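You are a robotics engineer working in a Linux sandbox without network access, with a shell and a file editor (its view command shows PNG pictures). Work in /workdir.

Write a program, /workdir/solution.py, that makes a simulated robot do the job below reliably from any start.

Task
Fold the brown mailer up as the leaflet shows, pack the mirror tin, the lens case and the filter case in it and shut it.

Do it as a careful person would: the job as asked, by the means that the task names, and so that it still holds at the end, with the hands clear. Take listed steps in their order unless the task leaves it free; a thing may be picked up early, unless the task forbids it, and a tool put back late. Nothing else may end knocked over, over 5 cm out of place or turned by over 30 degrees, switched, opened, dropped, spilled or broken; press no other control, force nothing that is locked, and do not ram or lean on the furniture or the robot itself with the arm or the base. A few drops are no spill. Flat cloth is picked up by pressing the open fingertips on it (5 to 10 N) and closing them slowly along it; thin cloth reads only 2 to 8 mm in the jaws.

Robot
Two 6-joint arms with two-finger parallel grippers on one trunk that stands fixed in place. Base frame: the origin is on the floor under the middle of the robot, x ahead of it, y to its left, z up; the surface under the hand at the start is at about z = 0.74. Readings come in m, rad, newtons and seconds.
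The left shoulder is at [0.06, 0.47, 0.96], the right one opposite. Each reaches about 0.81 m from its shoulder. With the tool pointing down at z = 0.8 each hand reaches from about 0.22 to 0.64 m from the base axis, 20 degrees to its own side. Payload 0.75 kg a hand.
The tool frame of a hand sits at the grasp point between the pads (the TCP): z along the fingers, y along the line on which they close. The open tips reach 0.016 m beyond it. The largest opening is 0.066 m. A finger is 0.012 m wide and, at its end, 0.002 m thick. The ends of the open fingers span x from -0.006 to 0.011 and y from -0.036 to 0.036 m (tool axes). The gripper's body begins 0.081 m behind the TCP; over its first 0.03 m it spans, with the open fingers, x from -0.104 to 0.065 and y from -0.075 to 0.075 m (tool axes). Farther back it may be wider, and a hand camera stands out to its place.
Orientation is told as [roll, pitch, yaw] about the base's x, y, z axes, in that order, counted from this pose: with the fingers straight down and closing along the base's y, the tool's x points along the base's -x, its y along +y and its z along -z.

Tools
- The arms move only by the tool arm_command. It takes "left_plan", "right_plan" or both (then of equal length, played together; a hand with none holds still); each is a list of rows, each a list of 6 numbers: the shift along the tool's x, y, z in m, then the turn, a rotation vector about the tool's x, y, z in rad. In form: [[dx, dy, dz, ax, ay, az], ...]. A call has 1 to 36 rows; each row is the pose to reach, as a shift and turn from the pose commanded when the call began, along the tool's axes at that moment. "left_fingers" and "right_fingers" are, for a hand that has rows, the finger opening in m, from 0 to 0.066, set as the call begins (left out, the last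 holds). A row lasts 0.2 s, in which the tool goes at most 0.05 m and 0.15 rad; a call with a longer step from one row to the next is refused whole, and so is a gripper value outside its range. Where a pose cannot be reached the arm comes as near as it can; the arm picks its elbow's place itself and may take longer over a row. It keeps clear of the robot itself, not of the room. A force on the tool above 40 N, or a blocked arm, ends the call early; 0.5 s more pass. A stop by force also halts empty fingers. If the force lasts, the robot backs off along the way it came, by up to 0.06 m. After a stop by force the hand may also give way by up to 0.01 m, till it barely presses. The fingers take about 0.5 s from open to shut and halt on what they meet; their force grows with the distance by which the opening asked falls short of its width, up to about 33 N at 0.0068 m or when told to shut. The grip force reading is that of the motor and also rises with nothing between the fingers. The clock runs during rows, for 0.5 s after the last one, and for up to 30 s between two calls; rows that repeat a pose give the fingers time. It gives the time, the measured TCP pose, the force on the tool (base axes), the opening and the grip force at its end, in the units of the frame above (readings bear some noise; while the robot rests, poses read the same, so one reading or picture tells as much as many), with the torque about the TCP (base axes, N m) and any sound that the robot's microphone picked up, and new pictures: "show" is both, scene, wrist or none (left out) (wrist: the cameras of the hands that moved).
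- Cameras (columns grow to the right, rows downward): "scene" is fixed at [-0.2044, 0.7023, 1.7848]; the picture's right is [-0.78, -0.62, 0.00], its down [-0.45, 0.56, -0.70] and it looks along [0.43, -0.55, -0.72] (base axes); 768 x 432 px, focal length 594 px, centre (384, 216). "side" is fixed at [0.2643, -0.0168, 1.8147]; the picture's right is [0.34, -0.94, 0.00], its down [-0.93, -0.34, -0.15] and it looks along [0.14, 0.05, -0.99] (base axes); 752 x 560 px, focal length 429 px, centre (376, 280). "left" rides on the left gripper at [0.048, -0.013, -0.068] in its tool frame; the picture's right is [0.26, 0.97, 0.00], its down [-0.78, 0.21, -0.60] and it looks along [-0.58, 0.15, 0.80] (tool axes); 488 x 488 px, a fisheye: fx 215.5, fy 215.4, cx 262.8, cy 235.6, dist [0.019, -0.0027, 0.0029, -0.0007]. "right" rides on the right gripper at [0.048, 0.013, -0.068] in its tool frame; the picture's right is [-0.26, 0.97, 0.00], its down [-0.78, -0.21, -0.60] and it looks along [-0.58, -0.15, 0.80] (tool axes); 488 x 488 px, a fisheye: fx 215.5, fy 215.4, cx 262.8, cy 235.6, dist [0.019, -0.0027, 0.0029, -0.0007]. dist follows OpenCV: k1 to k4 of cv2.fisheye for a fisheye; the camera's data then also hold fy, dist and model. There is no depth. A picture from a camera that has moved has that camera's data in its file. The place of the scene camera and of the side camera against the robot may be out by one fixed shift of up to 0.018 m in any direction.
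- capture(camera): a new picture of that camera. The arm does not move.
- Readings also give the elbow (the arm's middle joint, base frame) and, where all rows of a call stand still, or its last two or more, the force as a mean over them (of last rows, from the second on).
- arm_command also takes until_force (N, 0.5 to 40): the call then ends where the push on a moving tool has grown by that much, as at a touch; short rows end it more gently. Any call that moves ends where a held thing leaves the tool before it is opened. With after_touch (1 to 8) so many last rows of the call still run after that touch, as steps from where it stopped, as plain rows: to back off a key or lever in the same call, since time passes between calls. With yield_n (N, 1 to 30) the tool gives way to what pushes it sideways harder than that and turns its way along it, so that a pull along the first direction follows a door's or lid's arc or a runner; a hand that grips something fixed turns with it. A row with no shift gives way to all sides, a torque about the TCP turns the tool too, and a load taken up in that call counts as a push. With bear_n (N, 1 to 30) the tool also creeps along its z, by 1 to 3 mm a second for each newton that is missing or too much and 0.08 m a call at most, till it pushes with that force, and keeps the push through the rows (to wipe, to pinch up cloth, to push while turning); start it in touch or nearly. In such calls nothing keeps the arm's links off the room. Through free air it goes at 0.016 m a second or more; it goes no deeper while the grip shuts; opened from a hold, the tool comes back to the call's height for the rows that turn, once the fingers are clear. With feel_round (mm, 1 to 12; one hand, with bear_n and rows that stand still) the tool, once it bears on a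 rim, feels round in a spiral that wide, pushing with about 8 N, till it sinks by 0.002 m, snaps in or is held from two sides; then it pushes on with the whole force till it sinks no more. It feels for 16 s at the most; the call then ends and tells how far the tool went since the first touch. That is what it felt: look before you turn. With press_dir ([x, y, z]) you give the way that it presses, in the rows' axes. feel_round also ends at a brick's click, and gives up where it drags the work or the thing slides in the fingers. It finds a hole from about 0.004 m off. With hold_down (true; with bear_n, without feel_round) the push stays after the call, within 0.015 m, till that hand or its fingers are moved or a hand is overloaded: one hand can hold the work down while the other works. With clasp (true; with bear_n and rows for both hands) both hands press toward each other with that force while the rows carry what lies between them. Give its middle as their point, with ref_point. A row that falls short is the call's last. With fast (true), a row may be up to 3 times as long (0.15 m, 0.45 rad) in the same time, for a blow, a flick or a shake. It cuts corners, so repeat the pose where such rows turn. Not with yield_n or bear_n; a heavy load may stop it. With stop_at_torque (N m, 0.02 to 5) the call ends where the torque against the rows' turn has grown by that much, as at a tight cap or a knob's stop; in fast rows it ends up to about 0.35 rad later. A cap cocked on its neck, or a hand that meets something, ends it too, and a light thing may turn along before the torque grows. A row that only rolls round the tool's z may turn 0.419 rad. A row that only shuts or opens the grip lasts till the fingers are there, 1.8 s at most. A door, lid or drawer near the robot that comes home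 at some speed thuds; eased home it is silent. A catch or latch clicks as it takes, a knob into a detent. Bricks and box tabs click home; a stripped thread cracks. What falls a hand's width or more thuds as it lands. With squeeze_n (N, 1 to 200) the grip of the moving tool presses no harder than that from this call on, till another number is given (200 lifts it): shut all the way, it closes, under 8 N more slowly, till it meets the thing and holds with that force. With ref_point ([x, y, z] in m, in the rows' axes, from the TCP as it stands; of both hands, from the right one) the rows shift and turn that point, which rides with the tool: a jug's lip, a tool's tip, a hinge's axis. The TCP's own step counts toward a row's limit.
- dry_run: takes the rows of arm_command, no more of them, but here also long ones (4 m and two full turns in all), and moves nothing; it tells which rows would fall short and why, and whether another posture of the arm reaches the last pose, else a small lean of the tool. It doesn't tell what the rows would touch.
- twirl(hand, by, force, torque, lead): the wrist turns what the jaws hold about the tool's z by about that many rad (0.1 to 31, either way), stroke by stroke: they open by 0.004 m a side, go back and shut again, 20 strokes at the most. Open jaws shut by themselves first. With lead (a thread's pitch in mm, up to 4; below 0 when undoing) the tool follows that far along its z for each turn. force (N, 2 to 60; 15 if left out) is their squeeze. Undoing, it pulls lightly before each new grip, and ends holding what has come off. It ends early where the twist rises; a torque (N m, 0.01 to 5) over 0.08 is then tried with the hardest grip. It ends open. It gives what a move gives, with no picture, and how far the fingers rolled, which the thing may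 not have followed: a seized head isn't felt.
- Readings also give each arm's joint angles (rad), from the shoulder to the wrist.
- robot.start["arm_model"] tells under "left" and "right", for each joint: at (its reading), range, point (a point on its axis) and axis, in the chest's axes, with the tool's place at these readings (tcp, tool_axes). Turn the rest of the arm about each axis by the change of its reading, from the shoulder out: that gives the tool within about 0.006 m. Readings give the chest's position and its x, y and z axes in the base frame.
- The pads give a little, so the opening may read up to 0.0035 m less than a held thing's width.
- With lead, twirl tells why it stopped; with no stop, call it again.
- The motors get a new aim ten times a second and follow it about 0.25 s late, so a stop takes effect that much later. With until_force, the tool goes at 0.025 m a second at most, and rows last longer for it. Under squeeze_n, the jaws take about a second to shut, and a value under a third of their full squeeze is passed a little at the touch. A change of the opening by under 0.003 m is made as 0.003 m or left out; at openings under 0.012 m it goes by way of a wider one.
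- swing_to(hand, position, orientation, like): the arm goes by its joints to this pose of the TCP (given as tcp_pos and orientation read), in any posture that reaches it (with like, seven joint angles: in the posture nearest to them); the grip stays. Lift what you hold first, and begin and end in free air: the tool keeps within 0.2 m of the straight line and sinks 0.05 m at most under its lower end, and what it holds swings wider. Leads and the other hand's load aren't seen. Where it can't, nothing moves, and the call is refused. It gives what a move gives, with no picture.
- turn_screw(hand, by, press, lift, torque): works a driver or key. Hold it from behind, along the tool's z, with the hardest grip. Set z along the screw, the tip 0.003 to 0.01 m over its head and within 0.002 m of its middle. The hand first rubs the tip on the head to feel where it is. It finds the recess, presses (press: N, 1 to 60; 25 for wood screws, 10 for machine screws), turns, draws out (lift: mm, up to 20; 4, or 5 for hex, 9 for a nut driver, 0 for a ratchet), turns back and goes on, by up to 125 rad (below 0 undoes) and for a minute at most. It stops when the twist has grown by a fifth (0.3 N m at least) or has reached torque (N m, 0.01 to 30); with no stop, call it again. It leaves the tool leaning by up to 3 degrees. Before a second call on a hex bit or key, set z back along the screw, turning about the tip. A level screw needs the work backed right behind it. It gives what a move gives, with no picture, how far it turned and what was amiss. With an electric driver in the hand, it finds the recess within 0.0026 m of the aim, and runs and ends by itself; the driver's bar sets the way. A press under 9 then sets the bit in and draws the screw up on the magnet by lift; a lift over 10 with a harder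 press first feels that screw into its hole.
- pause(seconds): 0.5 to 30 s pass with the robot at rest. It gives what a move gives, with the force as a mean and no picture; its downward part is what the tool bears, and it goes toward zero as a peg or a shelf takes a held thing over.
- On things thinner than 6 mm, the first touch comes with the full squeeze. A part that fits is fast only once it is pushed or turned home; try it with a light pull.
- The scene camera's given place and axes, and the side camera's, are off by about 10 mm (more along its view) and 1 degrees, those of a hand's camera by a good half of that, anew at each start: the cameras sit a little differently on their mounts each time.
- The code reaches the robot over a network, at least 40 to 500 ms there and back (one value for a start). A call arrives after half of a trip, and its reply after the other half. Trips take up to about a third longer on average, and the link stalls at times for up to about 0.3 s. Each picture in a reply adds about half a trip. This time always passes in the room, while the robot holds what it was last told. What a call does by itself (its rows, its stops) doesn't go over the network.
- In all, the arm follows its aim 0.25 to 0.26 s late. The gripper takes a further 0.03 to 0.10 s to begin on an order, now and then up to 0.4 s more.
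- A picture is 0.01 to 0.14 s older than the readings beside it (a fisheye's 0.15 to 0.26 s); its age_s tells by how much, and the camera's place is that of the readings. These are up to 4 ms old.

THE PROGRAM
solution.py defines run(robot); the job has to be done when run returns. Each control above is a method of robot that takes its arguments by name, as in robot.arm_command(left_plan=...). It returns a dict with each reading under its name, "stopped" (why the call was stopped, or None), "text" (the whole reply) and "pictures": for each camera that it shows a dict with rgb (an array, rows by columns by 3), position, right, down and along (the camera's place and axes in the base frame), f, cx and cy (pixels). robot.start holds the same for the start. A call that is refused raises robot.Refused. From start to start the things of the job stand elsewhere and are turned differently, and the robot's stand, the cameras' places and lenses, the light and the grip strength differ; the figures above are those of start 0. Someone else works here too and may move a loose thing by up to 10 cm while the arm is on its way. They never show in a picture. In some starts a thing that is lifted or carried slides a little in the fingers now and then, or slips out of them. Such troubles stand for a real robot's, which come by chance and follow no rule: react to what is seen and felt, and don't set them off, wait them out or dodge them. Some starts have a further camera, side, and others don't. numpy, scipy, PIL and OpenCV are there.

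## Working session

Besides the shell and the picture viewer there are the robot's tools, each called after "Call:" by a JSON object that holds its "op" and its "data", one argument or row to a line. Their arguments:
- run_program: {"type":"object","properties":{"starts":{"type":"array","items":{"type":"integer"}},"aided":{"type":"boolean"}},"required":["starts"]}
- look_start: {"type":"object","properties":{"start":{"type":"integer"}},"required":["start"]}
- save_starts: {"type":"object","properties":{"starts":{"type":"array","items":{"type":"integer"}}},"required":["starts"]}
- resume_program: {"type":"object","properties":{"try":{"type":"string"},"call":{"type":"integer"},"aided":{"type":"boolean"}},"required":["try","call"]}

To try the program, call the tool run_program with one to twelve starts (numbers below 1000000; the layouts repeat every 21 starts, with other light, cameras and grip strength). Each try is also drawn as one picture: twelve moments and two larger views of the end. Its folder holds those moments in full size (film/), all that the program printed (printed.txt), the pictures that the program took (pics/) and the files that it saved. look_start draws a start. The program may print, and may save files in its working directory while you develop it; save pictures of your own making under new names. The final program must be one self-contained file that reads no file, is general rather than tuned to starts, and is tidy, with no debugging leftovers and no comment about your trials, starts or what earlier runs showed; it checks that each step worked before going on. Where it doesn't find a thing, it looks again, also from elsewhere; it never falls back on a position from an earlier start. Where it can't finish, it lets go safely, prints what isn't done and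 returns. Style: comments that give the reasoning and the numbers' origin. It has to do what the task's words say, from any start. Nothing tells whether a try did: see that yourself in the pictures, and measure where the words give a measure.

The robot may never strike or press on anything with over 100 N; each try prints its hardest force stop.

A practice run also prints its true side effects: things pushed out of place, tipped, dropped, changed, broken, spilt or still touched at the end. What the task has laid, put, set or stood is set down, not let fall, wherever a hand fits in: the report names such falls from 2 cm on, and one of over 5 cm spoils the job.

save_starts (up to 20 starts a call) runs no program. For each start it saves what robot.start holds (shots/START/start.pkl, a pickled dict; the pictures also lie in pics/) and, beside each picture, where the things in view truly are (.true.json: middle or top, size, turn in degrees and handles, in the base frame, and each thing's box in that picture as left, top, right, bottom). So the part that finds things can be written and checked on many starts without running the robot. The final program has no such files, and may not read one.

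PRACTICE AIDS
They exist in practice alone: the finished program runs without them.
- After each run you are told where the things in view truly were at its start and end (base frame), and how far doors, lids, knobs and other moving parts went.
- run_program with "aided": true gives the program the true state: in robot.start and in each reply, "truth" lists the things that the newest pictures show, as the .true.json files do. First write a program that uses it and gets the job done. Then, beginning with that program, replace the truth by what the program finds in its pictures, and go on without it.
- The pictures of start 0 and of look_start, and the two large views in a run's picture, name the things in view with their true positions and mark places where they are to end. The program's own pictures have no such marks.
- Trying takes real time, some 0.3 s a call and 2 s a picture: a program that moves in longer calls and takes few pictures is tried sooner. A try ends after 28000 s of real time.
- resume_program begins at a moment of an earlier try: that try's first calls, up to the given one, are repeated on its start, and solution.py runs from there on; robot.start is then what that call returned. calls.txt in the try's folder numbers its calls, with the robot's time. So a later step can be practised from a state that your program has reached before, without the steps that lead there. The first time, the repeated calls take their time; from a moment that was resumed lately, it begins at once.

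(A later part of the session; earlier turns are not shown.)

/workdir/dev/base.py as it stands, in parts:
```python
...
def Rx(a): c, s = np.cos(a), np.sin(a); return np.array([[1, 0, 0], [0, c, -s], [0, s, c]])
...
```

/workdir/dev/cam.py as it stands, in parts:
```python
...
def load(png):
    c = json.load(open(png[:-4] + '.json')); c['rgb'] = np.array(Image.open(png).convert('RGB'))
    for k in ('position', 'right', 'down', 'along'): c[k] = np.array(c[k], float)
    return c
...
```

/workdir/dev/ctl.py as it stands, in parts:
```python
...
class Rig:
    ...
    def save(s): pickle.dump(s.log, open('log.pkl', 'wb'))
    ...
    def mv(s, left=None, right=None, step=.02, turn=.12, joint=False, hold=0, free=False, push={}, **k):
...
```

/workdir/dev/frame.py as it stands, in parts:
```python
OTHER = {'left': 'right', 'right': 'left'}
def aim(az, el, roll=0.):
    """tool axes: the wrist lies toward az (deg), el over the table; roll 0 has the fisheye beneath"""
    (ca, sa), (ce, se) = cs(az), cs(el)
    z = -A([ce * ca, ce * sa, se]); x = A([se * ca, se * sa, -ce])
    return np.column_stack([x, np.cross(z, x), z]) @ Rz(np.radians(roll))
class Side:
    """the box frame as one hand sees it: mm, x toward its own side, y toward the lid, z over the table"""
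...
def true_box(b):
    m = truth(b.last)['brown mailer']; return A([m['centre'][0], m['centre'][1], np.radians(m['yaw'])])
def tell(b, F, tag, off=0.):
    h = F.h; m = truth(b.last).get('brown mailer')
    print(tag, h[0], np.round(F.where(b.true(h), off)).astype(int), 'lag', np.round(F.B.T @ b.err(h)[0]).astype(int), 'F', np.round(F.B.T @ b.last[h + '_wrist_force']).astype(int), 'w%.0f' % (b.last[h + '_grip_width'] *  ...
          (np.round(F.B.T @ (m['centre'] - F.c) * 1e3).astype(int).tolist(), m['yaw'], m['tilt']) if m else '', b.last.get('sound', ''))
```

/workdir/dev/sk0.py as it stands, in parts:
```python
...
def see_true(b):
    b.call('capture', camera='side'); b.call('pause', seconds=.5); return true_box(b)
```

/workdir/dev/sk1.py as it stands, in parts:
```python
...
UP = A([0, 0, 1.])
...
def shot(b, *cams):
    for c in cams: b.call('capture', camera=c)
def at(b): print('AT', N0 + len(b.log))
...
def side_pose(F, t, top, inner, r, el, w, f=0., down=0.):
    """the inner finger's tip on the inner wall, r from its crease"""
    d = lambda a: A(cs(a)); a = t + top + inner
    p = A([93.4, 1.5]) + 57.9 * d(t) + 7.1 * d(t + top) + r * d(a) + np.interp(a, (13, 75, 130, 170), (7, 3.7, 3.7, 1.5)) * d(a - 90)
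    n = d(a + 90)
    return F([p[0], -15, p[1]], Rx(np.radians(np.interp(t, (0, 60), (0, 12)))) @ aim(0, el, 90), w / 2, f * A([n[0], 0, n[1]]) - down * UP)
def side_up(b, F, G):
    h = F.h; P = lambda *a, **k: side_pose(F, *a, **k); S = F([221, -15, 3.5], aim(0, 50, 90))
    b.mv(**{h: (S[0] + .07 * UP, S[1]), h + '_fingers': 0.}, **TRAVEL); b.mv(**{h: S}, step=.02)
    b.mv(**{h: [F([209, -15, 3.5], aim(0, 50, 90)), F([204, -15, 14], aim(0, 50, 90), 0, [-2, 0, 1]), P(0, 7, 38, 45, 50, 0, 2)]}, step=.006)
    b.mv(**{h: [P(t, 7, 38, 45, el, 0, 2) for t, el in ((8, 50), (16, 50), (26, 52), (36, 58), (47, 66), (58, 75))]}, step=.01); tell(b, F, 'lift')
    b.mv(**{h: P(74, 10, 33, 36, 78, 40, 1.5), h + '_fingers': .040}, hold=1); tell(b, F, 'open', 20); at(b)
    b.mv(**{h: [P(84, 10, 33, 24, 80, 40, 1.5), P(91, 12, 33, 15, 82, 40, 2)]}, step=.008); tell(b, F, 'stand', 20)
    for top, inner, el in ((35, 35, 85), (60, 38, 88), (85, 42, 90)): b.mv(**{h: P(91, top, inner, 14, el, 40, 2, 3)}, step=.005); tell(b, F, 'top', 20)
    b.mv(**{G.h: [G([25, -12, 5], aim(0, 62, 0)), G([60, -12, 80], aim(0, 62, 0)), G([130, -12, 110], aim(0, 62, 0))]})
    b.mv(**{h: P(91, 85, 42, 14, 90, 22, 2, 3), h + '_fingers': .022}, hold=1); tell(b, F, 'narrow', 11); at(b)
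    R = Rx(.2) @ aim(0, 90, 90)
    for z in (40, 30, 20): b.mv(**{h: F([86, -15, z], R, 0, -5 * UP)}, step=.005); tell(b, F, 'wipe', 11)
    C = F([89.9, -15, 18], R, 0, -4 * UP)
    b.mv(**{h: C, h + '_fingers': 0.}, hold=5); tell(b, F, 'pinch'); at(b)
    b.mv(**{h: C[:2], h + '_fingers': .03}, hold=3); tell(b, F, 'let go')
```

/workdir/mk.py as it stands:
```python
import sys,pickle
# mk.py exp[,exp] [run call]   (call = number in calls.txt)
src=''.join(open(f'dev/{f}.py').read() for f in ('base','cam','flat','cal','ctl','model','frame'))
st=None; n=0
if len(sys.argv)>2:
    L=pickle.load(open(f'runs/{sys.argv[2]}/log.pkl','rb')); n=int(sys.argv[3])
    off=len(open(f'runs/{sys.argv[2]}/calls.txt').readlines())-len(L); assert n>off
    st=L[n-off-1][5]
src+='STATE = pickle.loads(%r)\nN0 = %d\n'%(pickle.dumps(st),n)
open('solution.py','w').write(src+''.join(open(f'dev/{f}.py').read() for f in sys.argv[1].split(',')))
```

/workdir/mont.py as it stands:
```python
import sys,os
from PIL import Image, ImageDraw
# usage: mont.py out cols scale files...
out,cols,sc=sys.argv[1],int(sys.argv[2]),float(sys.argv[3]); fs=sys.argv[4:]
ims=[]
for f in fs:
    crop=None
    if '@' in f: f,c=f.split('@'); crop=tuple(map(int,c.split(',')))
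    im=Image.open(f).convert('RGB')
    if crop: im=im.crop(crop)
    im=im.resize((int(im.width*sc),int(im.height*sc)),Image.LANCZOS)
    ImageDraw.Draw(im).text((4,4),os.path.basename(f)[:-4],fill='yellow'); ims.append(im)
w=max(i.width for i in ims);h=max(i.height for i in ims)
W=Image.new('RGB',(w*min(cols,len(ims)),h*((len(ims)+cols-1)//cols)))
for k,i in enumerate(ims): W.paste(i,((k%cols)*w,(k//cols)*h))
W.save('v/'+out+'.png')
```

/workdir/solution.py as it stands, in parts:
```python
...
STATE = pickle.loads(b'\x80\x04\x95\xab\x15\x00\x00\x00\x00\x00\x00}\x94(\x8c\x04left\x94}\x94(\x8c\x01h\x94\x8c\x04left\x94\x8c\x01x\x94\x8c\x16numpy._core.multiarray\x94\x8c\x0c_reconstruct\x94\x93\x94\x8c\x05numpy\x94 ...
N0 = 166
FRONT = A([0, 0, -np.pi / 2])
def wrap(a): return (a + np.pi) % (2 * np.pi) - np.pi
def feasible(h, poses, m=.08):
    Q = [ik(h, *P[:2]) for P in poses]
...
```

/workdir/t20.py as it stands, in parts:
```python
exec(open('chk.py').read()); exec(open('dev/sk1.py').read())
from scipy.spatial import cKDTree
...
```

Call:
{"op": "resume_program", "data": {
  "try": "030_start9",
  "call": 166,
  "aided": true
}}

```text
start 9: the program crashed; ended at 346 s after 16 calls; force stops 1, the hardest at 40 N; side effects: optics mailer right side is still touched; optics mailer right inner is still touched; picture: runs/032_start9/film.png
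truly, at the start (base frame, m): brown mailer middle [0.367, 0.065, 0.741], turned -97.0 degrees; mirror tin middle [0.365, 0.356, 0.748], turned 42.0 degrees; brown mailer inside top [0.371, 0.064, 0.743], turned -97.0 degrees; lens case middle [0.554, 0.258, 0.748], turned -77.0 degrees; filter case middle [0.257, -0.204, 0.748], turned 59.0 degrees; brown mailer right wall top middle [0.349, -0.089, 0.741], turned to -0.0 degrees (shut 90.0, open 0.0); brown mailer right outer wall middle [0.352, -0.057, 0.741], turned to -0.0 degrees (shut 90.0, open 0.0); brown mailer right inner wall middle [0.345, -0.12, 0.741], turned to -0.0 degrees (shut 90.0, open 0.0); brown mailer right front ear middle [0.275, -0.037, 0.741], turned to -0.0 degrees (shut 90.0, open 0.0); brown mailer right back ear middle [0.432, -0.056, 0.741], turned to 0.0 degrees (shut 90.0, open 0.0); brown mailer right lid wing middle [0.513, -0.056, 0.741], turned to 0.0 degrees (shut 90.0, open 0.0); brown mailer front wall middle [0.287, 0.074, 0.741], turned to 0.0 degrees (shut 90.0, open 0.0); brown mailer back wall middle [0.447, 0.055, 0.741], turned to -0.0 degrees (shut 90.0, open 0.0); brown mailer left inner wall middle [0.389, 0.25, 0.741], turned to -0.0 degrees (shut 90.0, open 0.0); brown mailer left wall top middle [0.385, 0.219, 0.741], turned to -0.0 degrees (shut 90.0, open 0.0); brown mailer lid middle [0.525, 0.046, 0.741], turned to -0.0 degrees (shut 90.0, open 0.0)
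truly, at the end (base frame, m): brown mailer middle [0.386, 0.012, 0.741], turned -88.0 degrees; mirror tin middle [0.365, 0.356, 0.748], turned 42.0 degrees; brown mailer inside top [0.39, 0.012, 0.743], turned -88.0 degrees; lens case middle [0.554, 0.258, 0.748], turned -77.0 degrees; filter case middle [0.362, -0.379, 0.748], turned 21.0 degrees; brown mailer right wall top middle [0.389, -0.078, 0.803], turned to 6.3 degrees (shut 90.0, open 0.0); brown mailer right inner wall middle [0.388, -0.051, 0.795], turned to 103.5 degrees (shut 90.0, open 0.0); brown mailer right front ear middle [0.353, -0.069, 0.772], turned to 117.2 degrees (shut 90.0, open 0.0); brown mailer right outer wall middle [0.389, -0.08, 0.771], turned to 93.0 degrees (shut 90.0, open 0.0); brown mailer right back ear middle [0.43, -0.057, 0.77], turned to 148.3 degrees (shut 90.0, open 0.0); brown mailer right lid wing middle [0.443, -0.089, 0.85], turned to 15.6 degrees (shut 90.0, open 0.0); brown mailer left lid wing middle [0.441, 0.117, 0.849], turned to 0.2 degrees (shut 90.0, open 0.0); brown mailer front wall middle [0.33, 0.009, 0.77], turned to 82.0 degrees (shut 90.0, open 0.0); brown mailer left front ear middle [0.349, 0.101, 0.772], turned to 88.6 degrees (shut 90.0, open 0.0); brown mailer left back ear middle [0.413, 0.103, 0.771], turned to 88.1 degrees (shut 90.0, open 0.0); brown mailer lid middle [0.445, 0.014, 0.849], turned to 1.1 degrees (shut 90.0, open 0.0)
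truly, parts that move: brown mailer right wall top turns from 90 (shut) to 0 (open) degrees: -0 at the start, -1.4 to 14.3 on the way, 6.3 at the end; brown mailer right outer wall turns from 90 (shut) to 0 (open) degrees: -0 at the start, -0.1 to 93 on the way, 93 at the end; brown mailer right inner wall turns from 90 (shut) to 0 (open) degrees: -0 at the start, -0 to 106.9 on the way, 103.5 at the end; brown mailer right front ear turns from 90 (shut) to 0 (open) degrees: -0 at the start, -0 to 117.2 on the way, 117.2 at the end; brown mailer right back ear turns from 90 (shut) to 0 (open) degrees: 0 at the start, 0 to 149.4 on the way, 148.3 at the end; brown mailer right lid wing turns from 90 (shut) to 0 (open) degrees: 0 at the start, 0 to 15.7 on the way, 15.6 at the end; brown mailer front wall turns from 90 (shut) to 0 (open) degrees: 0 at the start, 0 to 82.6 on the way, 82 at the end; brown mailer back wall turns from 90 (shut) to 0 (open) degrees: -0 at the start, -0 to 85.9 on the way, 85.6 at the end
lift r [120 -15 103] lag [0 0 1] F [ 5 -3  1] w0 bw=73 fw=83 lbe=88 lfe=89 rbe=88 rfe=89 riw=37 rlw=16 row=55 rwt=12 ([0, 2, 3], -88.0, 0) 
open r [ 96 -15 100] lag [-1  0  2] F [ 5 -3  2] w40 bw=73 fw=83 lbe=88 lfe=89 rbe=88 rfe=89 riw=45 rlw=16 row=66 rwt=14 ([0, 2, 3], -88.0, 0) 
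AT 173
stand r [ 82 -14  82] lag [0 1 2] F [ 4 -2  3] w40 bw=73 fw=83 lbe=88 lfe=89 rbe=88 rfe=89 riw=72 rlw=16 row=69 rwt=14 ([0, 2, 3], -88.0, 0) 
top r [ 79 -15  68] lag [ 4  0 -3] F [ 4 -2  2] w40 bw=73 fw=83 lbe=88 lfe=89 rbe=88 rfe=89 riw=94 rlw=16 row=68 rwt=13 ([0, 2, 3], -88.0, 0) 
top r [ 72 -16  62] lag [ 0 -1  0] F [ 4 -4  7] w40 bw=74 fw=83 lbe=88 lfe=89 rbe=102 rfe=89 riw=100 rlw=16 row=74 rwt=12 ([0, 2, 3], -88.0, 0) 
top r [ 70 -15  61] lag [-3  0  9] F [ 7 -8 15] w40 bw=75 fw=83 lbe=88 lfe=89 rbe=108 rfe=89 riw=100 rlw=16 row=76 rwt=11 ([0, 2, 3], -88.0, 0) 
narrow r [ 72 -15  60] lag [-1  0  8] F [ 7 -6 15] w24 bw=83 fw=83 lbe=88 lfe=89 rbe=141 rfe=90 riw=107 rlw=16 row=90 rwt=3 ([1, 2, 3], -88.0, 0) 
AT 179
wipe r [ 69 -14  59] lag [-6  1 19] F [ 4 -5 28] w24 bw=86 fw=82 lbe=88 lfe=89 rbe=149 rfe=115 riw=107 rlw=16 row=93 rwt=3 ([0, 3, 3], -87.0, 0) 
wipe r [ 66 -10  59] lag [-8  4 29] F [ 8 -9 32] w25 bw=86 fw=82 lbe=88 lfe=89 rbe=149 rfe=116 riw=104 rlw=16 row=93 rwt=6 ([-3, 6, 3], -88.0, 0) 
Traceback (most recent call last):
  File "solution.py", line 557, in run
    side_up(b, F, G)
    ~~~~~~~^^^^^^^^^
  File "solution.py", line 548, in side_up
    for z in (40, 30, 20): b.mv(**{h: F([86, -15, z], R, 0, -5 * UP)}, step=.005); tell(b, F, 'wipe', 11)
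                           ~~~~^^^^^^^^^^^^^^^^^^^^^^^^^^^^^^^^^^^^^^^^^^^^^^^^^^
  File "solution.py", line 319, in mv
    r = s.play(P, k)
  File "solution.py", line 341, in play
    if odd or r['stopped']: s.save(); raise RuntimeError('%d %s %s' % (len(s.log), odd, r['stopped']))
                                      ^^^^^^^^^^^^^^^^^^^^^^^^^^^^^^^^^^^^^^^^^^^^^^^^^^^^^^^^^^^^^^^^
RuntimeError: 16 [] stopped in row 2 (right hand): the force on the tool passed its limit at 40 N (the readings are from after the stop); the commanded pose is now the measured one
```

```bash
cd /workdir && python3 - <<'E'
s=open('dev/sk1.py').read()
a=s.index("    b.mv(**{h: [P(t, 7, 38, 45, el, 0, 2) for t"); b=s.index("    for top, inner, el in")
s=s[:a]+'''    b.mv(**{h: [P(t, 7, i, 45, el, 0, 2) for t, i, el in ((8, 36, 50), (16, 32, 50), (26, 28, 50), (36, 26, 50), (47, 25, 55), (58, 25, 62), (70, 25, 72), (82, 25, 76), (92, 25, 78))]}, step=.012); tell(b, F, 'lift')
    b.mv(**{h: [P(t, 3, 15, 45, el, 0) for t, el in ((75, 68), (55, 52), (30, 42))]}, step=.025); b.mv(**{h: P(30, 3, 15, 17, 40, 40), h + '_fingers': .040}); tell(b, F, 'back', 20); at(b)
    b.mv(**{h: [P(t, 5, 20, 17, el, 40, 1.5) for t, el in ((45, 43), (60, 53), (75, 68), (91, 80))]}, step=.008); tell(b, F, 'stand', 20)
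'''+s[b:]
s=s.replace("((35, 35, 85), (60, 38, 88), (85, 42, 90)): b.mv(**{h: P(91, top, inner, 14, el, 40, 2, 3)}","((35, 28, 85), (60, 34, 88), (85, 42, 90)): b.mv(**{h: P(91, top, inner, 18, el, 40, 2, 2)}").replace("P(91, 85, 42, 14, 90, 22, 2, 3), h + '_fingers': .022","P(91, 85, 50, 20, 90, 26, 2, 2), h + '_fingers': .026")
s=s.replace("for z in (40, 30, 20): b.mv(**{h: F([86, -15, z], R, 0, -5 * UP)}, step=.005); tell(b, F, 'wipe', 11)","for z, w in ((36, 26), (27, 22), (20, 17)): b.mv(**{h: F([95 - w / 2, -15, z], R, 0, -4 * UP), h + '_fingers': w / 1000}, step=.005); tell(b, F, 'wipe', w / 2)")
open('dev/sk1.py','w').write(s)
E
python3 mk.py sk0,sk1,e 030_start9 166
```

```text
(no output)
```

Call:
{"op": "resume_program", "data": {
  "try": "030_start9",
  "call": 166,
  "aided": true
}}

```text
start 9: the program ran to its end; ended at 358 s after 20 calls; force stops 0; side effects: optics mailer right inner is still touched; picture: runs/033_start9/film.png
truly, at the start (base frame, m): brown mailer middle [0.367, 0.065, 0.741], turned -97.0 degrees; mirror tin middle [0.365, 0.356, 0.748], turned 42.0 degrees; brown mailer inside top [0.371, 0.064, 0.743], turned -97.0 degrees; lens case middle [0.554, 0.258, 0.748], turned -77.0 degrees; filter case middle [0.257, -0.204, 0.748], turned 59.0 degrees; brown mailer right wall top middle [0.349, -0.089, 0.741], turned to -0.0 degrees (shut 90.0, open 0.0); brown mailer right outer wall middle [0.352, -0.057, 0.741], turned to -0.0 degrees (shut 90.0, open 0.0); brown mailer right inner wall middle [0.345, -0.12, 0.741], turned to -0.0 degrees (shut 90.0, open 0.0); brown mailer right front ear middle [0.275, -0.037, 0.741], turned to -0.0 degrees (shut 90.0, open 0.0); brown mailer right back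 ear middle [0.432, -0.056, 0.741], turned to 0.0 degrees (shut 90.0, open 0.0); brown mailer right lid wing middle [0.513, -0.056, 0.741], turned to 0.0 degrees (shut 90.0, open 0.0); brown mailer front wall middle [0.287, 0.074, 0.741], turned to 0.0 degrees (shut 90.0, open 0.0); brown mailer back wall middle [0.447, 0.055, 0.741], turned to -0.0 degrees (shut 90.0, open 0.0); brown mailer left inner wall middle [0.389, 0.25, 0.741], turned to -0.0 degrees (shut 90.0, open 0.0); brown mailer left wall top middle [0.385, 0.219, 0.741], turned to -0.0 degrees (shut 90.0, open 0.0); brown mailer lid middle [0.525, 0.046, 0.741], turned to -0.0 degrees (shut 90.0, open 0.0)
truly, at the end (base frame, m): brown mailer middle [0.379, 0.002, 0.741], turned -86.0 degrees; mirror tin middle [0.365, 0.356, 0.748], turned 42.0 degrees; brown mailer inside top [0.383, 0.002, 0.743], turned -86.0 degrees; lens case middle [0.554, 0.258, 0.748], turned -77.0 degrees; filter case middle [0.362, -0.379, 0.748], turned 21.0 degrees; brown mailer right inner wall middle [0.384, -0.073, 0.78], turned to 103.3 degrees (shut 90.0, open 0.0); brown mailer right front ear middle [0.352, -0.091, 0.772], turned to 89.2 degrees (shut 90.0, open 0.0); brown mailer right outer wall middle [0.385, -0.092, 0.771], turned to 88.9 degrees (shut 90.0, open 0.0); brown mailer right wall top middle [0.385, -0.09, 0.802], turned to 46.6 degrees (shut 90.0, open 0.0); brown mailer right back ear middle [0.422, -0.086, 0.774], turned to 89.1 degrees (shut 90.0, open 0.0); brown mailer front wall middle [0.324, -0.002, 0.77], turned to 82.3 degrees (shut 90.0, open 0.0); brown mailer left lid wing middle [0.45, 0.11, 0.846], turned to 0.2 degrees (shut 90.0, open 0.0); brown mailer right lid wing middle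 [0.459, -0.095, 0.848], turned to 15.6 degrees (shut 90.0, open 0.0); brown mailer back wall middle [0.438, 0.006, 0.77], turned to 74.0 degrees (shut 90.0, open 0.0); brown mailer left front ear middle [0.34, 0.09, 0.772], turned to 88.4 degrees (shut 90.0, open 0.0); brown mailer left back ear middle [0.41, 0.095, 0.774], turned to 88.0 degrees (shut 90.0, open 0.0)
truly, parts that move: brown mailer right wall top turns from 90 (shut) to 0 (open) degrees: -0 at the start, -1.4 to 63.6 on the way, 46.6 at the end; brown mailer right outer wall turns from 90 (shut) to 0 (open) degrees: -0 at the start, -0.1 to 92.3 on the way, 88.9 at the end; brown mailer right inner wall turns from 90 (shut) to 0 (open) degrees: -0 at the start, -0 to 117.9 on the way, 103.3 at the end; brown mailer right front ear turns from 90 (shut) to 0 (open) degrees: -0 at the start, -0 to 107 on the way, 89.2 at the end; brown mailer right back ear turns from 90 (shut) to 0 (open) degrees: 0 at the start, 0 to 101.4 on the way, 89.1 at the end; brown mailer right lid wing turns from 90 (shut) to 0 (open) degrees: 0 at the start, 0 to 15.7 on the way, 15.6 at the end; brown mailer front wall turns from 90 (shut) to 0 (open) degrees: 0 at the start, 0 to 82.6 on the way, 82.3 at the end; brown mailer back wall turns from 90 (shut) to 0 (open) degrees: -0 at the start, -0 to 74 on the way, 74 at the end
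lift r [ 67 -15 106] lag [-1  0  0] F [ 5 -3  1] w0 bw=73 fw=83 lbe=88 lfe=89 rbe=88 rfe=89 riw=31 rlw=16 row=87 rwt=10 ([0, 2, 3], -88.0, 0) 
back r [165 -16  45] lag [ 0 -1  2] F [ 1 -3  3] w40 bw=73 fw=83 lbe=88 lfe=89 rbe=89 rfe=89 riw=17 row=41 rwt=1 ([0, 2, 3], -88.0, 0) 
AT 174
stand r [ 89 -15  83] lag [2 0 0] F [ 6 -3  1] w40 bw=73 fw=83 lbe=88 lfe=89 rbe=90 rfe=90 riw=19 rlw=16 row=90 rwt=4 ([0, 2, 3], -88.0, 0) 
top r [ 75 -15  75] lag [2 0 0] F [ 6 -4  4] w40 bw=73 fw=82 lbe=88 lfe=89 rbe=97 rfe=107 riw=35 rlw=16 row=92 rwt=27 ([0, 2, 3], -88.0, 0) 
top r [ 70 -15  63] lag [2 0 0] F [ 5 -5  5] w40 bw=73 fw=82 lbe=88 lfe=89 rbe=101 rfe=107 riw=36 rlw=16 row=92 rwt=60 ([0, 2, 3], -88.0, 0) 
top r [ 72 -14  55] lag [1 0 5] F [ 9 -6 11] w40 bw=73 fw=82 lbe=88 lfe=89 rbe=101 rfe=104 riw=56 rlw=16 row=92 rwt=64 ([0, 2, 3], -88.0, 0) 
narrow r [ 73 -14  47] lag [1 1 1] F [ 5 -3  6] w26 bw=73 fw=82 lbe=88 lfe=88 rbe=98 rfe=98 riw=76 rlw=16 row=91 rwt=58 ([3, 3, 3], -87.0, 0) 
AT 180
wipe r [ 70 -13  39] lag [1 2 3] F [ 5 -3  8] w27 bw=73 fw=82 lbe=88 lfe=88 rbe=97 rfe=100 riw=89 rlw=16 row=92 rwt=55 ([2, 3, 3], -87.0, 0) 
(left the tool)
wipe r [ 72 -13  33] lag [-1  2  6] F [0 1 8] w23 bw=73 fw=82 lbe=88 lfe=88 rbe=91 rfe=90 riw=106 rlw=16 row=90 rwt=48 ([-1, 3, 3], -87.0, 0) 
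wipe r [ 74 -12  33] lag [-4  3 13] F [ 1 -1 16] w20 bw=74 fw=82 lbe=88 lfe=88 rbe=89 rfe=89 riw=111 rlw=16 row=89 rwt=48 ([-3, 3, 3], -87.0, 0) 
pinch r [ 85 -11  31] lag [-5  4 13] F [ 1 -2 11] w14 bw=74 fw=82 lbe=88 lfe=88 rbe=89 rfe=90 riw=118 rlw=16 row=90 rwt=50 ([-4, 3, 4], -87.0, 0) 
AT 185
let go r [ 86 -11  28] lag [-3  4 10] F [0 1 2] w30 bw=74 fw=82 lbe=88 lfe=88 rbe=89 rfe=89 riw=103 rlw=16 row=89 rwt=47 ([4, 3, 3], -86.0, 0)
```

```bash
cd /workdir && python3 - <<'E'
import pickle,glob,json
seen={}
for r in ('033_start9','030_start9','028_start9','008_start9'):
  for l in pickle.load(open(f'runs/{r}/log.pkl','rb')):
    T=l[2].get('truth',[]); T=T['things'] if isinstance(T,dict) else T
    for t in T: seen.setdefault(t['name'],t)
for n,t in seen.items():
    if 'left' not in n: print({k:v for k,v in t.items() if k not in('box',)})
E
ls runs/008_start9/pics | head -30; ls v
```

```text
{'name': 'brown mailer', 'centre': [0.376, 0.006, 0.741], 'size': [0.186, 0.103, 0.003], 'yaw': -88.0, 'tilt': 0, 'foot_top_z': [0.74, 0.743]}
{'name': 'mirror tin', 'centre': [0.365, 0.356, 0.748], 'size': [0.05, 0.05, 0.016], 'yaw': 42.0, 'tilt': 0, 'foot_top_z': [0.74, 0.756]}
{'name': 'brown mailer inside', 'top': [0.38, 0.006, 0.743], 'size': [0.142, 0.076], 'yaw': -88.0}
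{'name': 'lens case', 'centre': [0.554, 0.258, 0.748], 'size': [0.046, 0.046, 0.016], 'yaw': -77.0, 'tilt': 0, 'foot_top_z': [0.74, 0.756]}
{'name': 'filter case', 'centre': [0.362, -0.379, 0.748], 'size': [0.058, 0.04, 0.016], 'yaw': 21.0, 'tilt': 0, 'foot_top_z': [0.74, 0.756]}
{'name': 'brown mailer front wall', 'centre': [0.321, 0.004, 0.77], 'moves': 'turns', 'axis': [-0.03, 1.0, 0.0], 'pivot': [0.325, 0.004, 0.741], 'now': 82.6, 'shut_open': [90.0, 0.0]}
{'name': 'brown mailer back wall', 'centre': [0.437, 0.008, 0.769], 'moves': 'turns', 'axis': [0.03, -1.0, 0.0], 'pivot': [0.428, 0.007, 0.741], 'now': 72.9, 'shut_open': [90.0, 0.0]}
{'name': 'brown mailer right front ear', 'centre': [0.346, -0.085, 0.772], 'handles': [[0.364, -0.085, 0.77]], 'moves': 'turns', 'axis': [-0.13, 0.0, 0.99], 'pivot': [0.324, -0.085, 0.771], 'now': 89.0, 'shut_open': [90.0, 0.0]}
{'name': 'brown mailer lid', 'centre': [0.457, 0.008, 0.845], 'moves': 'turns', 'axis': [0.03, -1.0, 0.0], 'pivot': [0.445, 0.008, 0.797], 'now': 3.4, 'shut_open': [90.0, 0.0]}
{'name': 'brown mailer right back ear', 'centre': [0.417, -0.083, 0.774], 'handles': [[0.4, -0.084, 0.776]], 'moves': 'turns', 'axis': [-0.29, -0.01, -0.96], 'pivot': [0.439, -0.082, 0.77], 'now': 88.6, 'shut_open': [90.0, 0.0]}
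{'name': 'brown mailer right inner wall', 'centre': [0.382, -0.18, 0.746], 'handles': [[0.382, -0.201, 0.75]], 'moves': 'turns', 'axis': [-1.0, -0.03, 0.0], 'pivot': [0.381, -0.152, 0.742], 'now': 9.9, 'shut_open': [90.0, 0.0]}
{'name': 'brown mailer right wall top', 'centre': [0.381, -0.149, 0.742], 'moves': 'turns', 'axis': [-1.0, -0.03, 0.0], 'pivot': [0.381, -0.145, 0.742], 'now': -1.4, 'shut_open': [90.0, 0.0]}
{'name': 'brown mailer right outer wall', 'centre': [0.38, -0.117, 0.742], 'moves': 'turns', 'axis': [-1.0, -0.03, 0.0], 'pivot': [0.379, -0.087, 0.741], 'now': 0.5, 'shut_open': [90.0, 0.0]}
{'name': 'brown mailer right lid wing', 'centre': [0.457, -0.093, 0.847], 'handles': [[0.455, -0.112, 0.858]], 'moves': 'turns', 'axis': [-0.24, -0.01, -0.97], 'pivot': [0.461, -0.072, 0.844], 'now': 15.7, 'shut_open': [90.0, 0.0]}
{'name': 'brown mailer tuck flap', 'centre': [0.474, 0.01, 0.919], 'handles': [[0.478, 0.01, 0.936]], 'moves': 'turns', 'axis': [0.03, -1.0, 0.0], 'pivot': [0.468, 0.01, 0.894], 'now': 0.3, 'shut_open': [90.0, 0.0]}
{'name': 'acetone dropper', 'centre': [0.265, -0.502, 0.785], 'size': [0.032, 0.032, 0.09], 'yaw': -90.0, 'tilt': 0, 'foot_top_z': [0.74, 0.83]}
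{'name': 'lens tissue pack', 'centre': [0.355, -0.523, 0.771], 'size': [0.07, 0.02, 0.062], 'yaw': -90.0, 'tilt': 0, 'foot_top_z': [0.74, 0.802]}
{'name': 'lens brush', 'centre': [0.265, -0.564, 0.786], 'size': [0.021, 0.021, 0.092], 'yaw': -90.0, 'tilt': 0, 'foot_top_z': [0.74, 0.832]}
{'name': 'cleaning caddy', 'centre': [0.49, -0.61, 0.754], 'size': [0.245, 0.13, 0.028], 'yaw': -90.0, 'tilt': 0, 'foot_top_z': [0.74, 0.768]}
000_left.json
000_left.png
000_right.json
000_right.png
000_scene.json
000_scene.png
000_side.json
000_side.png
003_right.json
003_right.png
005_right.json
005_right.png
006_right.json
006_right.png
008_right.json
008_right.png
009_right.json
009_right.png
012_left.json
012_left.png
013_left.json
013_left.png
015_left.json
015_left.png
016_left.json
016_left.png
018_left.json
018_left.png
022_side.json
022_side.png
a.png
b.png
f_19_0.png
f_19_1.png
f_19_10.png
f_19_11.png
f_19_12.png
f_19_13.png
f_19_14.png
f_19_15.png
f_19_16.png
f_19_17.png
f_19_18.png
f_19_19.png
f_19_2.png
f_19_20.png
f_19_21.png
f_19_22.png
f_19_23.png
f_19_3.png
f_19_4.png
f_19_5.png
f_19_6.png
f_19_7.png
f_19_8.png
f_19_9.png
f_t2_0.png
f_t2_1.png
f_t2_10.png
f_t2_11.png
f_t2_12.png
f_t2_13.png
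f_t2_14.png
f_t2_15.png
f_t2_16.png
f_t2_17.png
f_t2_18.png
f_t2_19.png
f_t2_2.png
f_t2_20.png
f_t2_21.png
f_t2_22.png
f_t2_23.png
f_t2_3.png
f_t2_4.png
f_t2_5.png
f_t2_6.png
f_t2_7.png
f_t2_8.png
f_t2_9.png
f_t5_0.png
f_t5_1.png
f_t5_10.png
f_t5_11.png
f_t5_12.png
f_t5_13.png
f_t5_14.png
f_t5_15.png
f_t5_16.png
f_t5_17.png
f_t5_18.png
f_t5_19.png
f_t5_2.png
f_t5_20.png
f_t5_21.png
f_t5_22.png
f_t5_23.png
f_t5_3.png
f_t5_4.png
f_t5_5.png
f_t5_6.png
f_t5_7.png
f_t5_8.png
f_t5_9.png
scene.png
side0.png
side1.png
```

```bash
cd /workdir && tail -13 runs/033_start9/calls.txt | tr '\n' ';'; cat > dev/e.py <<'E'
def run(robot):
    b = Rig(robot, STATE); see = lambda: see_true(b)
    try:
        h = 'right'; box = true_box(b); F = Side(box, h); G = Side(box, OTHER[h]); F.c[2] -= .002 * (h == 'right'); g = G.h
        b.mv(**{h: side_pose(F, 91, 85, 42, 18, 90, 40, 2, 4)}, step=.005); tell(b, F, 'top', 20)
        b.mv(**{g: [G([25, -12, 5], aim(0, 62, 0)), G([60, -12, 80], aim(0, 62, 0)), G([170, -12, 110], aim(0, 62, 0))]}); E = aim(30, 40, 0)
        b.mv(**{g: [G([170, 90, 60], E), G([78, 90, 42], E)]}); tell(b, G, 'behind')
        for y in (64, 60, 56): b.mv(**{g: G([78, y, 42], E, 0, [0, -2, 0])}, step=.005); tell(b, G, 'push')
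        b.mv(**{g: [G([78, 90, 42], E), G([170, 90, 60], E), G([170, -75, 100], aim(0, 70, 0)), G([70, -75, 45], aim(0, 70, 0))]}); tell(b, G, 'front')
        for y in (-58, -54): b.mv(**{g: G([70, y, 45], aim(0, 70, 0), 0, [0, 2, 0])}, step=.005); tell(b, G, 'push')
    finally: b.save()
E
python3 mk.py sk0,sk1,e 033_start9 177
```

```text
174 337.0 s arm_command;175 340.8 s arm_command;176 342.3 s arm_command;177 343.5 s arm_command;178 344.7 s arm_command;179 347.3 s arm_command;180 348.8 s arm_command;181 350.0 s arm_command;182 351.8 s arm_command;183 352.8 s arm_command;184 354.3 s arm_command;185 356.1 s arm_command;186 357.5 s arm_command;
```

Call:
{"op": "resume_program", "data": {
  "try": "033_start9",
  "call": 177,
  "aided": true
}}

```text
start 9: the program ran to its end; ended at 361 s after 9 calls; force stops 0; side effects: optics mailer left front ear is still touched; optics mailer right side is still touched; optics mailer right inner is still touched; picture: runs/034_start9/film.png
truly, at the start (base frame, m): brown mailer middle [0.367, 0.065, 0.741], turned -97.0 degrees; mirror tin middle [0.365, 0.356, 0.748], turned 42.0 degrees; brown mailer inside top [0.371, 0.064, 0.743], turned -97.0 degrees; lens case middle [0.554, 0.258, 0.748], turned -77.0 degrees; filter case middle [0.257, -0.204, 0.748], turned 59.0 degrees; brown mailer right wall top middle [0.349, -0.089, 0.741], turned to -0.0 degrees (shut 90.0, open 0.0); brown mailer right outer wall middle [0.352, -0.057, 0.741], turned to -0.0 degrees (shut 90.0, open 0.0); brown mailer right inner wall middle [0.345, -0.12, 0.741], turned to -0.0 degrees (shut 90.0, open 0.0); brown mailer right front ear middle [0.275, -0.037, 0.741], turned to -0.0 degrees (shut 90.0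, open 0.0); brown mailer right back ear middle [0.432, -0.056, 0.741], turned to 0.0 degrees (shut 90.0, open 0.0); brown mailer right lid wing middle [0.513, -0.056, 0.741], turned to 0.0 degrees (shut 90.0, open 0.0); brown mailer front wall middle [0.287, 0.074, 0.741], turned to 0.0 degrees (shut 90.0, open 0.0); brown mailer back wall middle [0.447, 0.055, 0.741], turned to -0.0 degrees (shut 90.0, open 0.0); brown mailer left inner wall middle [0.389, 0.25, 0.741], turned to -0.0 degrees (shut 90.0, open 0.0); brown mailer left wall top middle [0.385, 0.219, 0.741], turned to -0.0 degrees (shut 90.0, open 0.0); brown mailer lid middle [0.525, 0.046, 0.741], turned to -0.0 degrees (shut 90.0, open 0.0)
truly, at the end (base frame, m): brown mailer middle [0.382, -0.018, 0.741], turned -84.0 degrees; mirror tin middle [0.365, 0.356, 0.748], turned 42.0 degrees; brown mailer inside top [0.386, -0.017, 0.743], turned -84.0 degrees; lens case middle [0.554, 0.258, 0.748], turned -77.0 degrees; filter case middle [0.362, -0.379, 0.748], turned 21.0 degrees; brown mailer right wall top middle [0.392, -0.106, 0.802], turned to 53.2 degrees (shut 90.0, open 0.0); brown mailer right inner wall middle [0.389, -0.08, 0.789], turned to 66.7 degrees (shut 90.0, open 0.0); brown mailer right front ear middle [0.362, -0.102, 0.768], turned to 110.5 degrees (shut 90.0, open 0.0); brown mailer right outer wall middle [0.393, -0.11, 0.771], turned to 91.1 degrees (shut 90.0, open 0.0); brown mailer left front ear middle [0.345, 0.067, 0.768], turned to 93.3 degrees (shut 90.0, open 0.0); brown mailer right back ear middle [0.426, -0.101, 0.772], turned to 94.9 degrees (shut 90.0, open 0.0); brown mailer front wall middle [0.332, -0.023, 0.77], turned to 91.7 degrees (shut 90.0, open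 0.0); brown mailer left outer wall middle [0.369, 0.104, 0.742], turned to 0.1 degrees (shut 90.0, open 0.0); brown mailer left back ear middle [0.406, 0.076, 0.772], turned to 88.1 degrees (shut 90.0, open 0.0); brown mailer right lid wing middle [0.453, -0.113, 0.849], turned to 15.6 degrees (shut 90.0, open 0.0); brown mailer left wall top middle [0.365, 0.136, 0.742], turned to 0.2 degrees (shut 90.0, open 0.0)
truly, parts that move: brown mailer right wall top turns from 90 (shut) to 0 (open) degrees: -0 at the start, -1.4 to 62 on the way, 53.2 at the end; brown mailer right outer wall turns from 90 (shut) to 0 (open) degrees: -0 at the start, -0.1 to 92.4 on the way, 91.1 at the end; brown mailer right inner wall turns from 90 (shut) to 0 (open) degrees: -0 at the start, -0 to 76.2 on the way, 66.7 at the end; brown mailer right front ear turns from 90 (shut) to 0 (open) degrees: -0 at the start, -0 to 110.5 on the way, 110.5 at the end; brown mailer right back ear turns from 90 (shut) to 0 (open) degrees: 0 at the start, 0 to 104.8 on the way, 94.9 at the end; brown mailer right lid wing turns from 90 (shut) to 0 (open) degrees: 0 at the start, 0 to 15.7 on the way, 15.6 at the end; brown mailer front wall turns from 90 (shut) to 0 (open) degrees: 0 at the start, 0 to 91.7 on the way, 91.7 at the end; brown mailer back wall turns from 90 (shut) to 0 (open) degrees: -0 at the start, -0 to 81.5 on the way, 81.5 at the end
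top r [ 71 -16  53] lag [ 1 -1  3] F [10 -6 12] w40 bw=73 fw=82 lbe=88 lfe=89 rbe=101 rfe=106 riw=64 rlw=16 row=92 rwt=62 ([0, 0, 3], -88.0, 0) 
behind l [77 88 41] lag [-1 -2 -1] F [ 3 -5  3] w0 bw=73 fw=82 lbe=88 l=3 rbe=90 rfe=89 riw=76 rlw=16 row=88 rwt=60 ([0, 0, 1], -88.0, 0) 
push l [76 60 41] lag [-2 -4 -1] F [-3  6 -2] w0 bw=81 lbe=88 llw=1 l=4 rbe=89 rfe=89 riw=74 rlw=16 row=86 rwt=60 ([-1, -4, 1], -85.0, 0) 
push l [77 57 40] lag [-1 -3 -2] F [-2  6 -2] w0 bw=81 lbe=88 llw=1 l=4 rbe=88 rfe=89 riw=74 rlw=16 row=86 rwt=60 ([-1, -4, 1], -84.0, 0) 
push l [77 53 40] lag [-1 -3 -2] F [-2  6 -3] w0 bw=82 lbe=88 llw=1 l=4 rbe=88 rfe=89 riw=73 rlw=16 row=85 rwt=60 ([-2, -6, 1], -83.0, 0) 
front l [ 68 -70  54] lag [-2  5  9] F [14 -5 18] w0 fw=81 lbe=88 lfe=89 rbe=105 rfe=105 riw=66 rlw=16 row=92 rwt=52 ([-21, -1, 2], -82.0, 0) 
push l [ 68 -56  55] lag [-2  2 10] F [14 -9 18] w0 fw=92 lbe=88 lfe=94 rbe=95 rfe=110 riw=66 rlw=16 row=91 rwt=53 ([-22, 0, 1], -83.0, 0) 
push l [ 67 -51  55] lag [-3  3 10] F [ 15 -11  16] w0 fw=92 lbe=88 lfe=93 rbe=95 rfe=110 riw=67 rlw=16 row=91 rwt=53 ([-24, 3, 1], -84.0, 0)
```

```bash
cd /workdir && cat > dev/e.py <<'E'
def run(robot):
    b = Rig(robot, STATE); see = lambda: see_true(b)
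    try:
        h = 'right'; box = true_box(b); F = Side(box, h); G = Side(box, OTHER[h]); F.c[2] -= .002 * (h == 'right'); g = G.h
        P = lambda *a, **k: side_pose(F, *a, **k); E = Rx(np.radians(10)) @ aim(0, 80, 0)
        b.mv(**{g: [G([25, -12, 5], aim(0, 62, 0)), G([60, -12, 80], aim(0, 62, 0))]})
        b.mv(**{g: [G([90.5, 6, 75], E), G([90.5, 6, 60], E)], g + '_fingers': .044}, hold=1); tell(b, G, 'above')
        b.mv(**{g: [G([90.5, 6, 54], E), G([90.5, 5, 49, ], E, 0, -14 * UP)]}, step=.004, hold=1); tell(b, G, 'ears'); at(b)
        b.mv(**{h: [P(t, 5, 20, 17, el, 40, 1.5) for t, el in ((45, 43), (60, 53), (75, 68), (90, 80))]}, step=.008); tell(b, F, 'stand', 20)
        for top, inner, el in ((35, 28, 85), (60, 34, 88), (85, 42, 90)): b.mv(**{h: P(90, top, inner, 18, el, 40, 2, 2)}, step=.005); tell(b, F, 'top', 20)
        at(b); shot(b, g, h)
    finally: b.save()
E
python3 mk.py sk0,sk1,e 033_start9 174
```

```text
(no output)
```

Call:
{"op": "resume_program", "data": {
  "try": "033_start9",
  "call": 174,
  "aided": true
}}

```text
start 9: the program ran to its end; ended at 350 s after 9 calls; force stops 0; side effects: optics mailer left front ear is still touched; optics mailer left back ear is still touched; optics mailer right inner is still touched; picture: runs/035_start9/film.png
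truly, at the start (base frame, m): brown mailer middle [0.367, 0.065, 0.741], turned -97.0 degrees; mirror tin middle [0.365, 0.356, 0.748], turned 42.0 degrees; brown mailer inside top [0.371, 0.064, 0.743], turned -97.0 degrees; lens case middle [0.554, 0.258, 0.748], turned -77.0 degrees; filter case middle [0.257, -0.204, 0.748], turned 59.0 degrees; brown mailer right wall top middle [0.349, -0.089, 0.741], turned to -0.0 degrees (shut 90.0, open 0.0); brown mailer right outer wall middle [0.352, -0.057, 0.741], turned to -0.0 degrees (shut 90.0, open 0.0); brown mailer right inner wall middle [0.345, -0.12, 0.741], turned to -0.0 degrees (shut 90.0, open 0.0); brown mailer right front ear middle [0.275, -0.037, 0.741], turned to -0.0 degrees (shut 90.0, open 0.0); brown mailer right back ear middle [0.432, -0.056, 0.741], turned to 0.0 degrees (shut 90.0, open 0.0); brown mailer right lid wing middle [0.513, -0.056, 0.741], turned to 0.0 degrees (shut 90.0, open 0.0); brown mailer front wall middle [0.287, 0.074, 0.741], turned to 0.0 degrees (shut 90.0, open 0.0); brown mailer back wall middle [0.447, 0.055, 0.741], turned to -0.0 degrees (shut 90.0, open 0.0); brown mailer left inner wall middle [0.389, 0.25, 0.741], turned to -0.0 degrees (shut 90.0, open 0.0); brown mailer left wall top middle [0.385, 0.219, 0.741], turned to -0.0 degrees (shut 90.0, open 0.0); brown mailer lid middle [0.525, 0.046, 0.741], turned to -0.0 degrees (shut 90.0, open 0.0)
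truly, at the end (base frame, m): brown mailer middle [0.378, 0.006, 0.741], turned -88.0 degrees; mirror tin middle [0.365, 0.356, 0.748], turned 42.0 degrees; brown mailer inside top [0.382, 0.006, 0.743], turned -88.0 degrees; lens case middle [0.554, 0.258, 0.748], turned -77.0 degrees; filter case middle [0.362, -0.379, 0.748], turned 21.0 degrees; brown mailer right wall top middle [0.381, -0.083, 0.801], turned to 63.5 degrees (shut 90.0, open 0.0); brown mailer right inner wall middle [0.38, -0.058, 0.785], turned to 64.7 degrees (shut 90.0, open 0.0); brown mailer right outer wall middle [0.381, -0.087, 0.771], turned to 90.9 degrees (shut 90.0, open 0.0); brown mailer right front ear middle [0.35, -0.082, 0.771], turned to 97.4 degrees (shut 90.0, open 0.0); brown mailer left back ear middle [0.411, 0.098, 0.774], turned to 88.4 degrees (shut 90.0, open 0.0); brown mailer left front ear middle [0.342, 0.095, 0.771], turned to 88.1 degrees (shut 90.0, open 0.0); brown mailer right back ear middle [0.419, -0.079, 0.774], turned to 97.8 degrees (shut 90.0, open 0.0); brown mailer left outer wall middle [0.373, 0.128, 0.742], turned to 0.3 degrees (shut 90.0, open 0.0); brown mailer left lid wing middle [0.451, 0.112, 0.846], turned to 0.2 degrees (shut 90.0, open 0.0); brown mailer left wall top middle [0.371, 0.161, 0.742], turned to 0.3 degrees (shut 90.0, open 0.0); brown mailer right lid wing middle [0.454, -0.093, 0.848], turned to 15.6 degrees (shut 90.0, open 0.0)
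truly, parts that move: brown mailer right wall top turns from 90 (shut) to 0 (open) degrees: -0 at the start, -1.4 to 63.7 on the way, 63.5 at the end; brown mailer right outer wall turns from 90 (shut) to 0 (open) degrees: -0 at the start, -0.1 to 91.2 on the way, 90.9 at the end; brown mailer right inner wall turns from 90 (shut) to 0 (open) degrees: -0 at the start, -0 to 64.7 on the way, 64.7 at the end; brown mailer right front ear turns from 90 (shut) to 0 (open) degrees: -0 at the start, -0 to 101.3 on the way, 97.4 at the end; brown mailer right back ear turns from 90 (shut) to 0 (open) degrees: 0 at the start, 0 to 98.2 on the way, 97.8 at the end; brown mailer right lid wing turns from 90 (shut) to 0 (open) degrees: 0 at the start, 0 to 15.7 on the way, 15.6 at the end; brown mailer front wall turns from 90 (shut) to 0 (open) degrees: 0 at the start, 0 to 82.6 on the way, 82.6 at the end; brown mailer back wall turns from 90 (shut) to 0 (open) degrees: -0 at the start, -0 to 74.1 on the way, 74.1 at the end
above l [91  5 58] lag [ 0 -1 -2] F [ 1 -1  0] w44 bw=73 lbe=88 lfe=89 rbe=89 rfe=89 riw=17 row=40 rwt=1 ([0, 0, 1], -88.0, 0) 
ears l [90  6 52] lag [-1  0  3] F [-1 -2 26] w42 bw=74 lbe=89 lfe=89 rbe=89 rfe=89 riw=17 row=40 rwt=1 ([0, 0, 1], -88.0, 0) 
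AT 177
stand r [ 89 -15  84] lag [0 0 0] F [ 5 -2  1] w40 lbe=89 lfe=88 rbe=90 rfe=90 riw=19 rlw=16 row=90 rwt=4 ([0, 0, 4], -88.0, 0) 
top r [ 76 -14  76] lag [2 1 0] F [ 5 -3  4] w40 lbe=89 lfe=88 rbe=93 rfe=101 riw=35 rlw=16 row=91 rwt=27 ([0, 0, 3], -88.0, 0) 
top r [ 71 -15  64] lag [2 0 1] F [ 6 -3  6] w40 lbe=88 lfe=88 rbe=97 rfe=101 riw=35 rlw=16 row=91 rwt=58 ([0, 0, 3], -88.0, 0) 
top r [ 72 -15  53] lag [1 0 2] F [ 4 -3  7] w40 lbe=88 lfe=88 rbe=98 rfe=99 riw=64 rlw=16 row=91 rwt=64 ([0, 0, 3], -88.0, 0) 
AT 181
```

```bash
cd /workdir && ls runs/035_start9/pics && python3 mont.py a 2 1.5 runs/035_start9/pics/2*_left.png runs/035_start9/pics/2*_right.png && python3 mont.py b 1 2.2 start0/pics/000_scene.png@170,20,370,210 && ls runs/035_start9/film
```

```text
235_left.json
235_left.png
236_right.json
236_right.png
00_313s.png
01_313s.png
02_329s.png
03_329s.png
04_329s.png
05_329s.png
06_347s.png
07_347s.png
08_347s.png
09_347s.png
10_350s.png
11_350s.png
```

View /workdir/v/a.png

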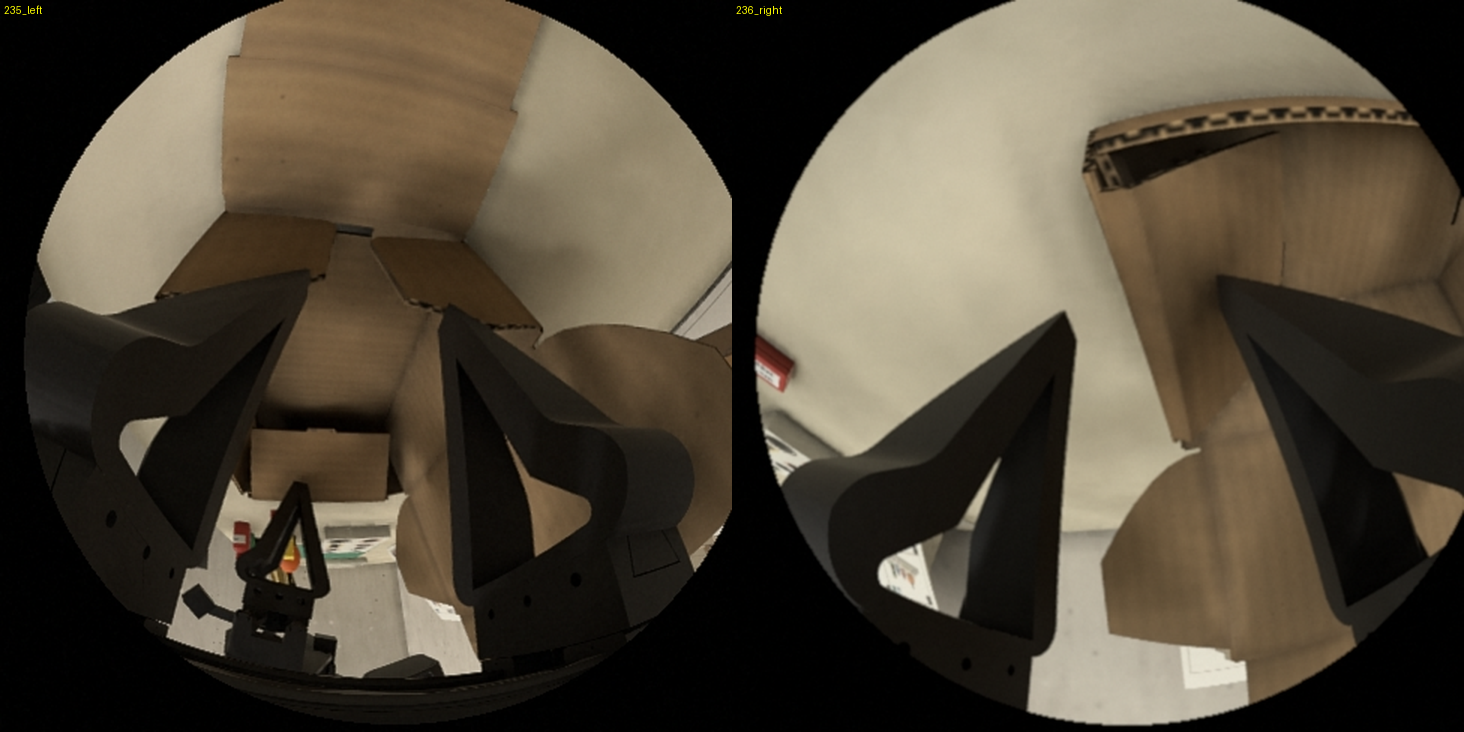

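```bash
cd /workdir && cat > dev/e.py <<'E'
def run(robot):
    b = Rig(robot, STATE); see = lambda: see_true(b)
    try:
        h = 'right'; box = true_box(b); F = Side(box, h); G = Side(box, OTHER[h]); F.c[2] -= .002 * (h == 'right'); g = G.h
        P = lambda *a, **k: side_pose(F, *a, **k); E = Rx(np.radians(16)) @ aim(0, 90, -90); E2 = Rx(np.radians(30)) @ aim(0, 90, -90)
        b.mv(**{g: [G([25, -12, 5], aim(0, 62, 0)), G([60, -12, 80], aim(0, 62, 0))]})
        b.mv(**{g: [G([130, -12, 100], aim(0, 70, 0)), G([90, 10, 85], E)], g + '_fingers': .024}, joint=True); b.mv(**{g: G([90, 26, 28], E)})
        b.mv(**{g: G([90, 26, 28], E), g + '_fingers': 0.}, hold=3); tell(b, G, 'grip')
        b.mv(**{g: G([90, 19, 19], E2, 0, -12 * UP)}, step=.004, turn=.06, hold=1); tell(b, G, 'square'); at(b)
        b.mv(**{h: [P(t, 5, 20, 17, el, 40, 1.5) for t, el in ((45, 43), (60, 53), (75, 68), (90, 80))]}, step=.008); tell(b, F, 'stand', 20)
        for top, inner, el in ((35, 28, 85), (60, 34, 88), (85, 42, 90)): b.mv(**{h: P(90, top, inner, 18, el, 40, 2, 2)}, step=.005); tell(b, F, 'top', 20)
        at(b)
    finally: b.save()
E
python3 mk.py sk0,sk1,e 033_start9 174
```

```text
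(no output)
```

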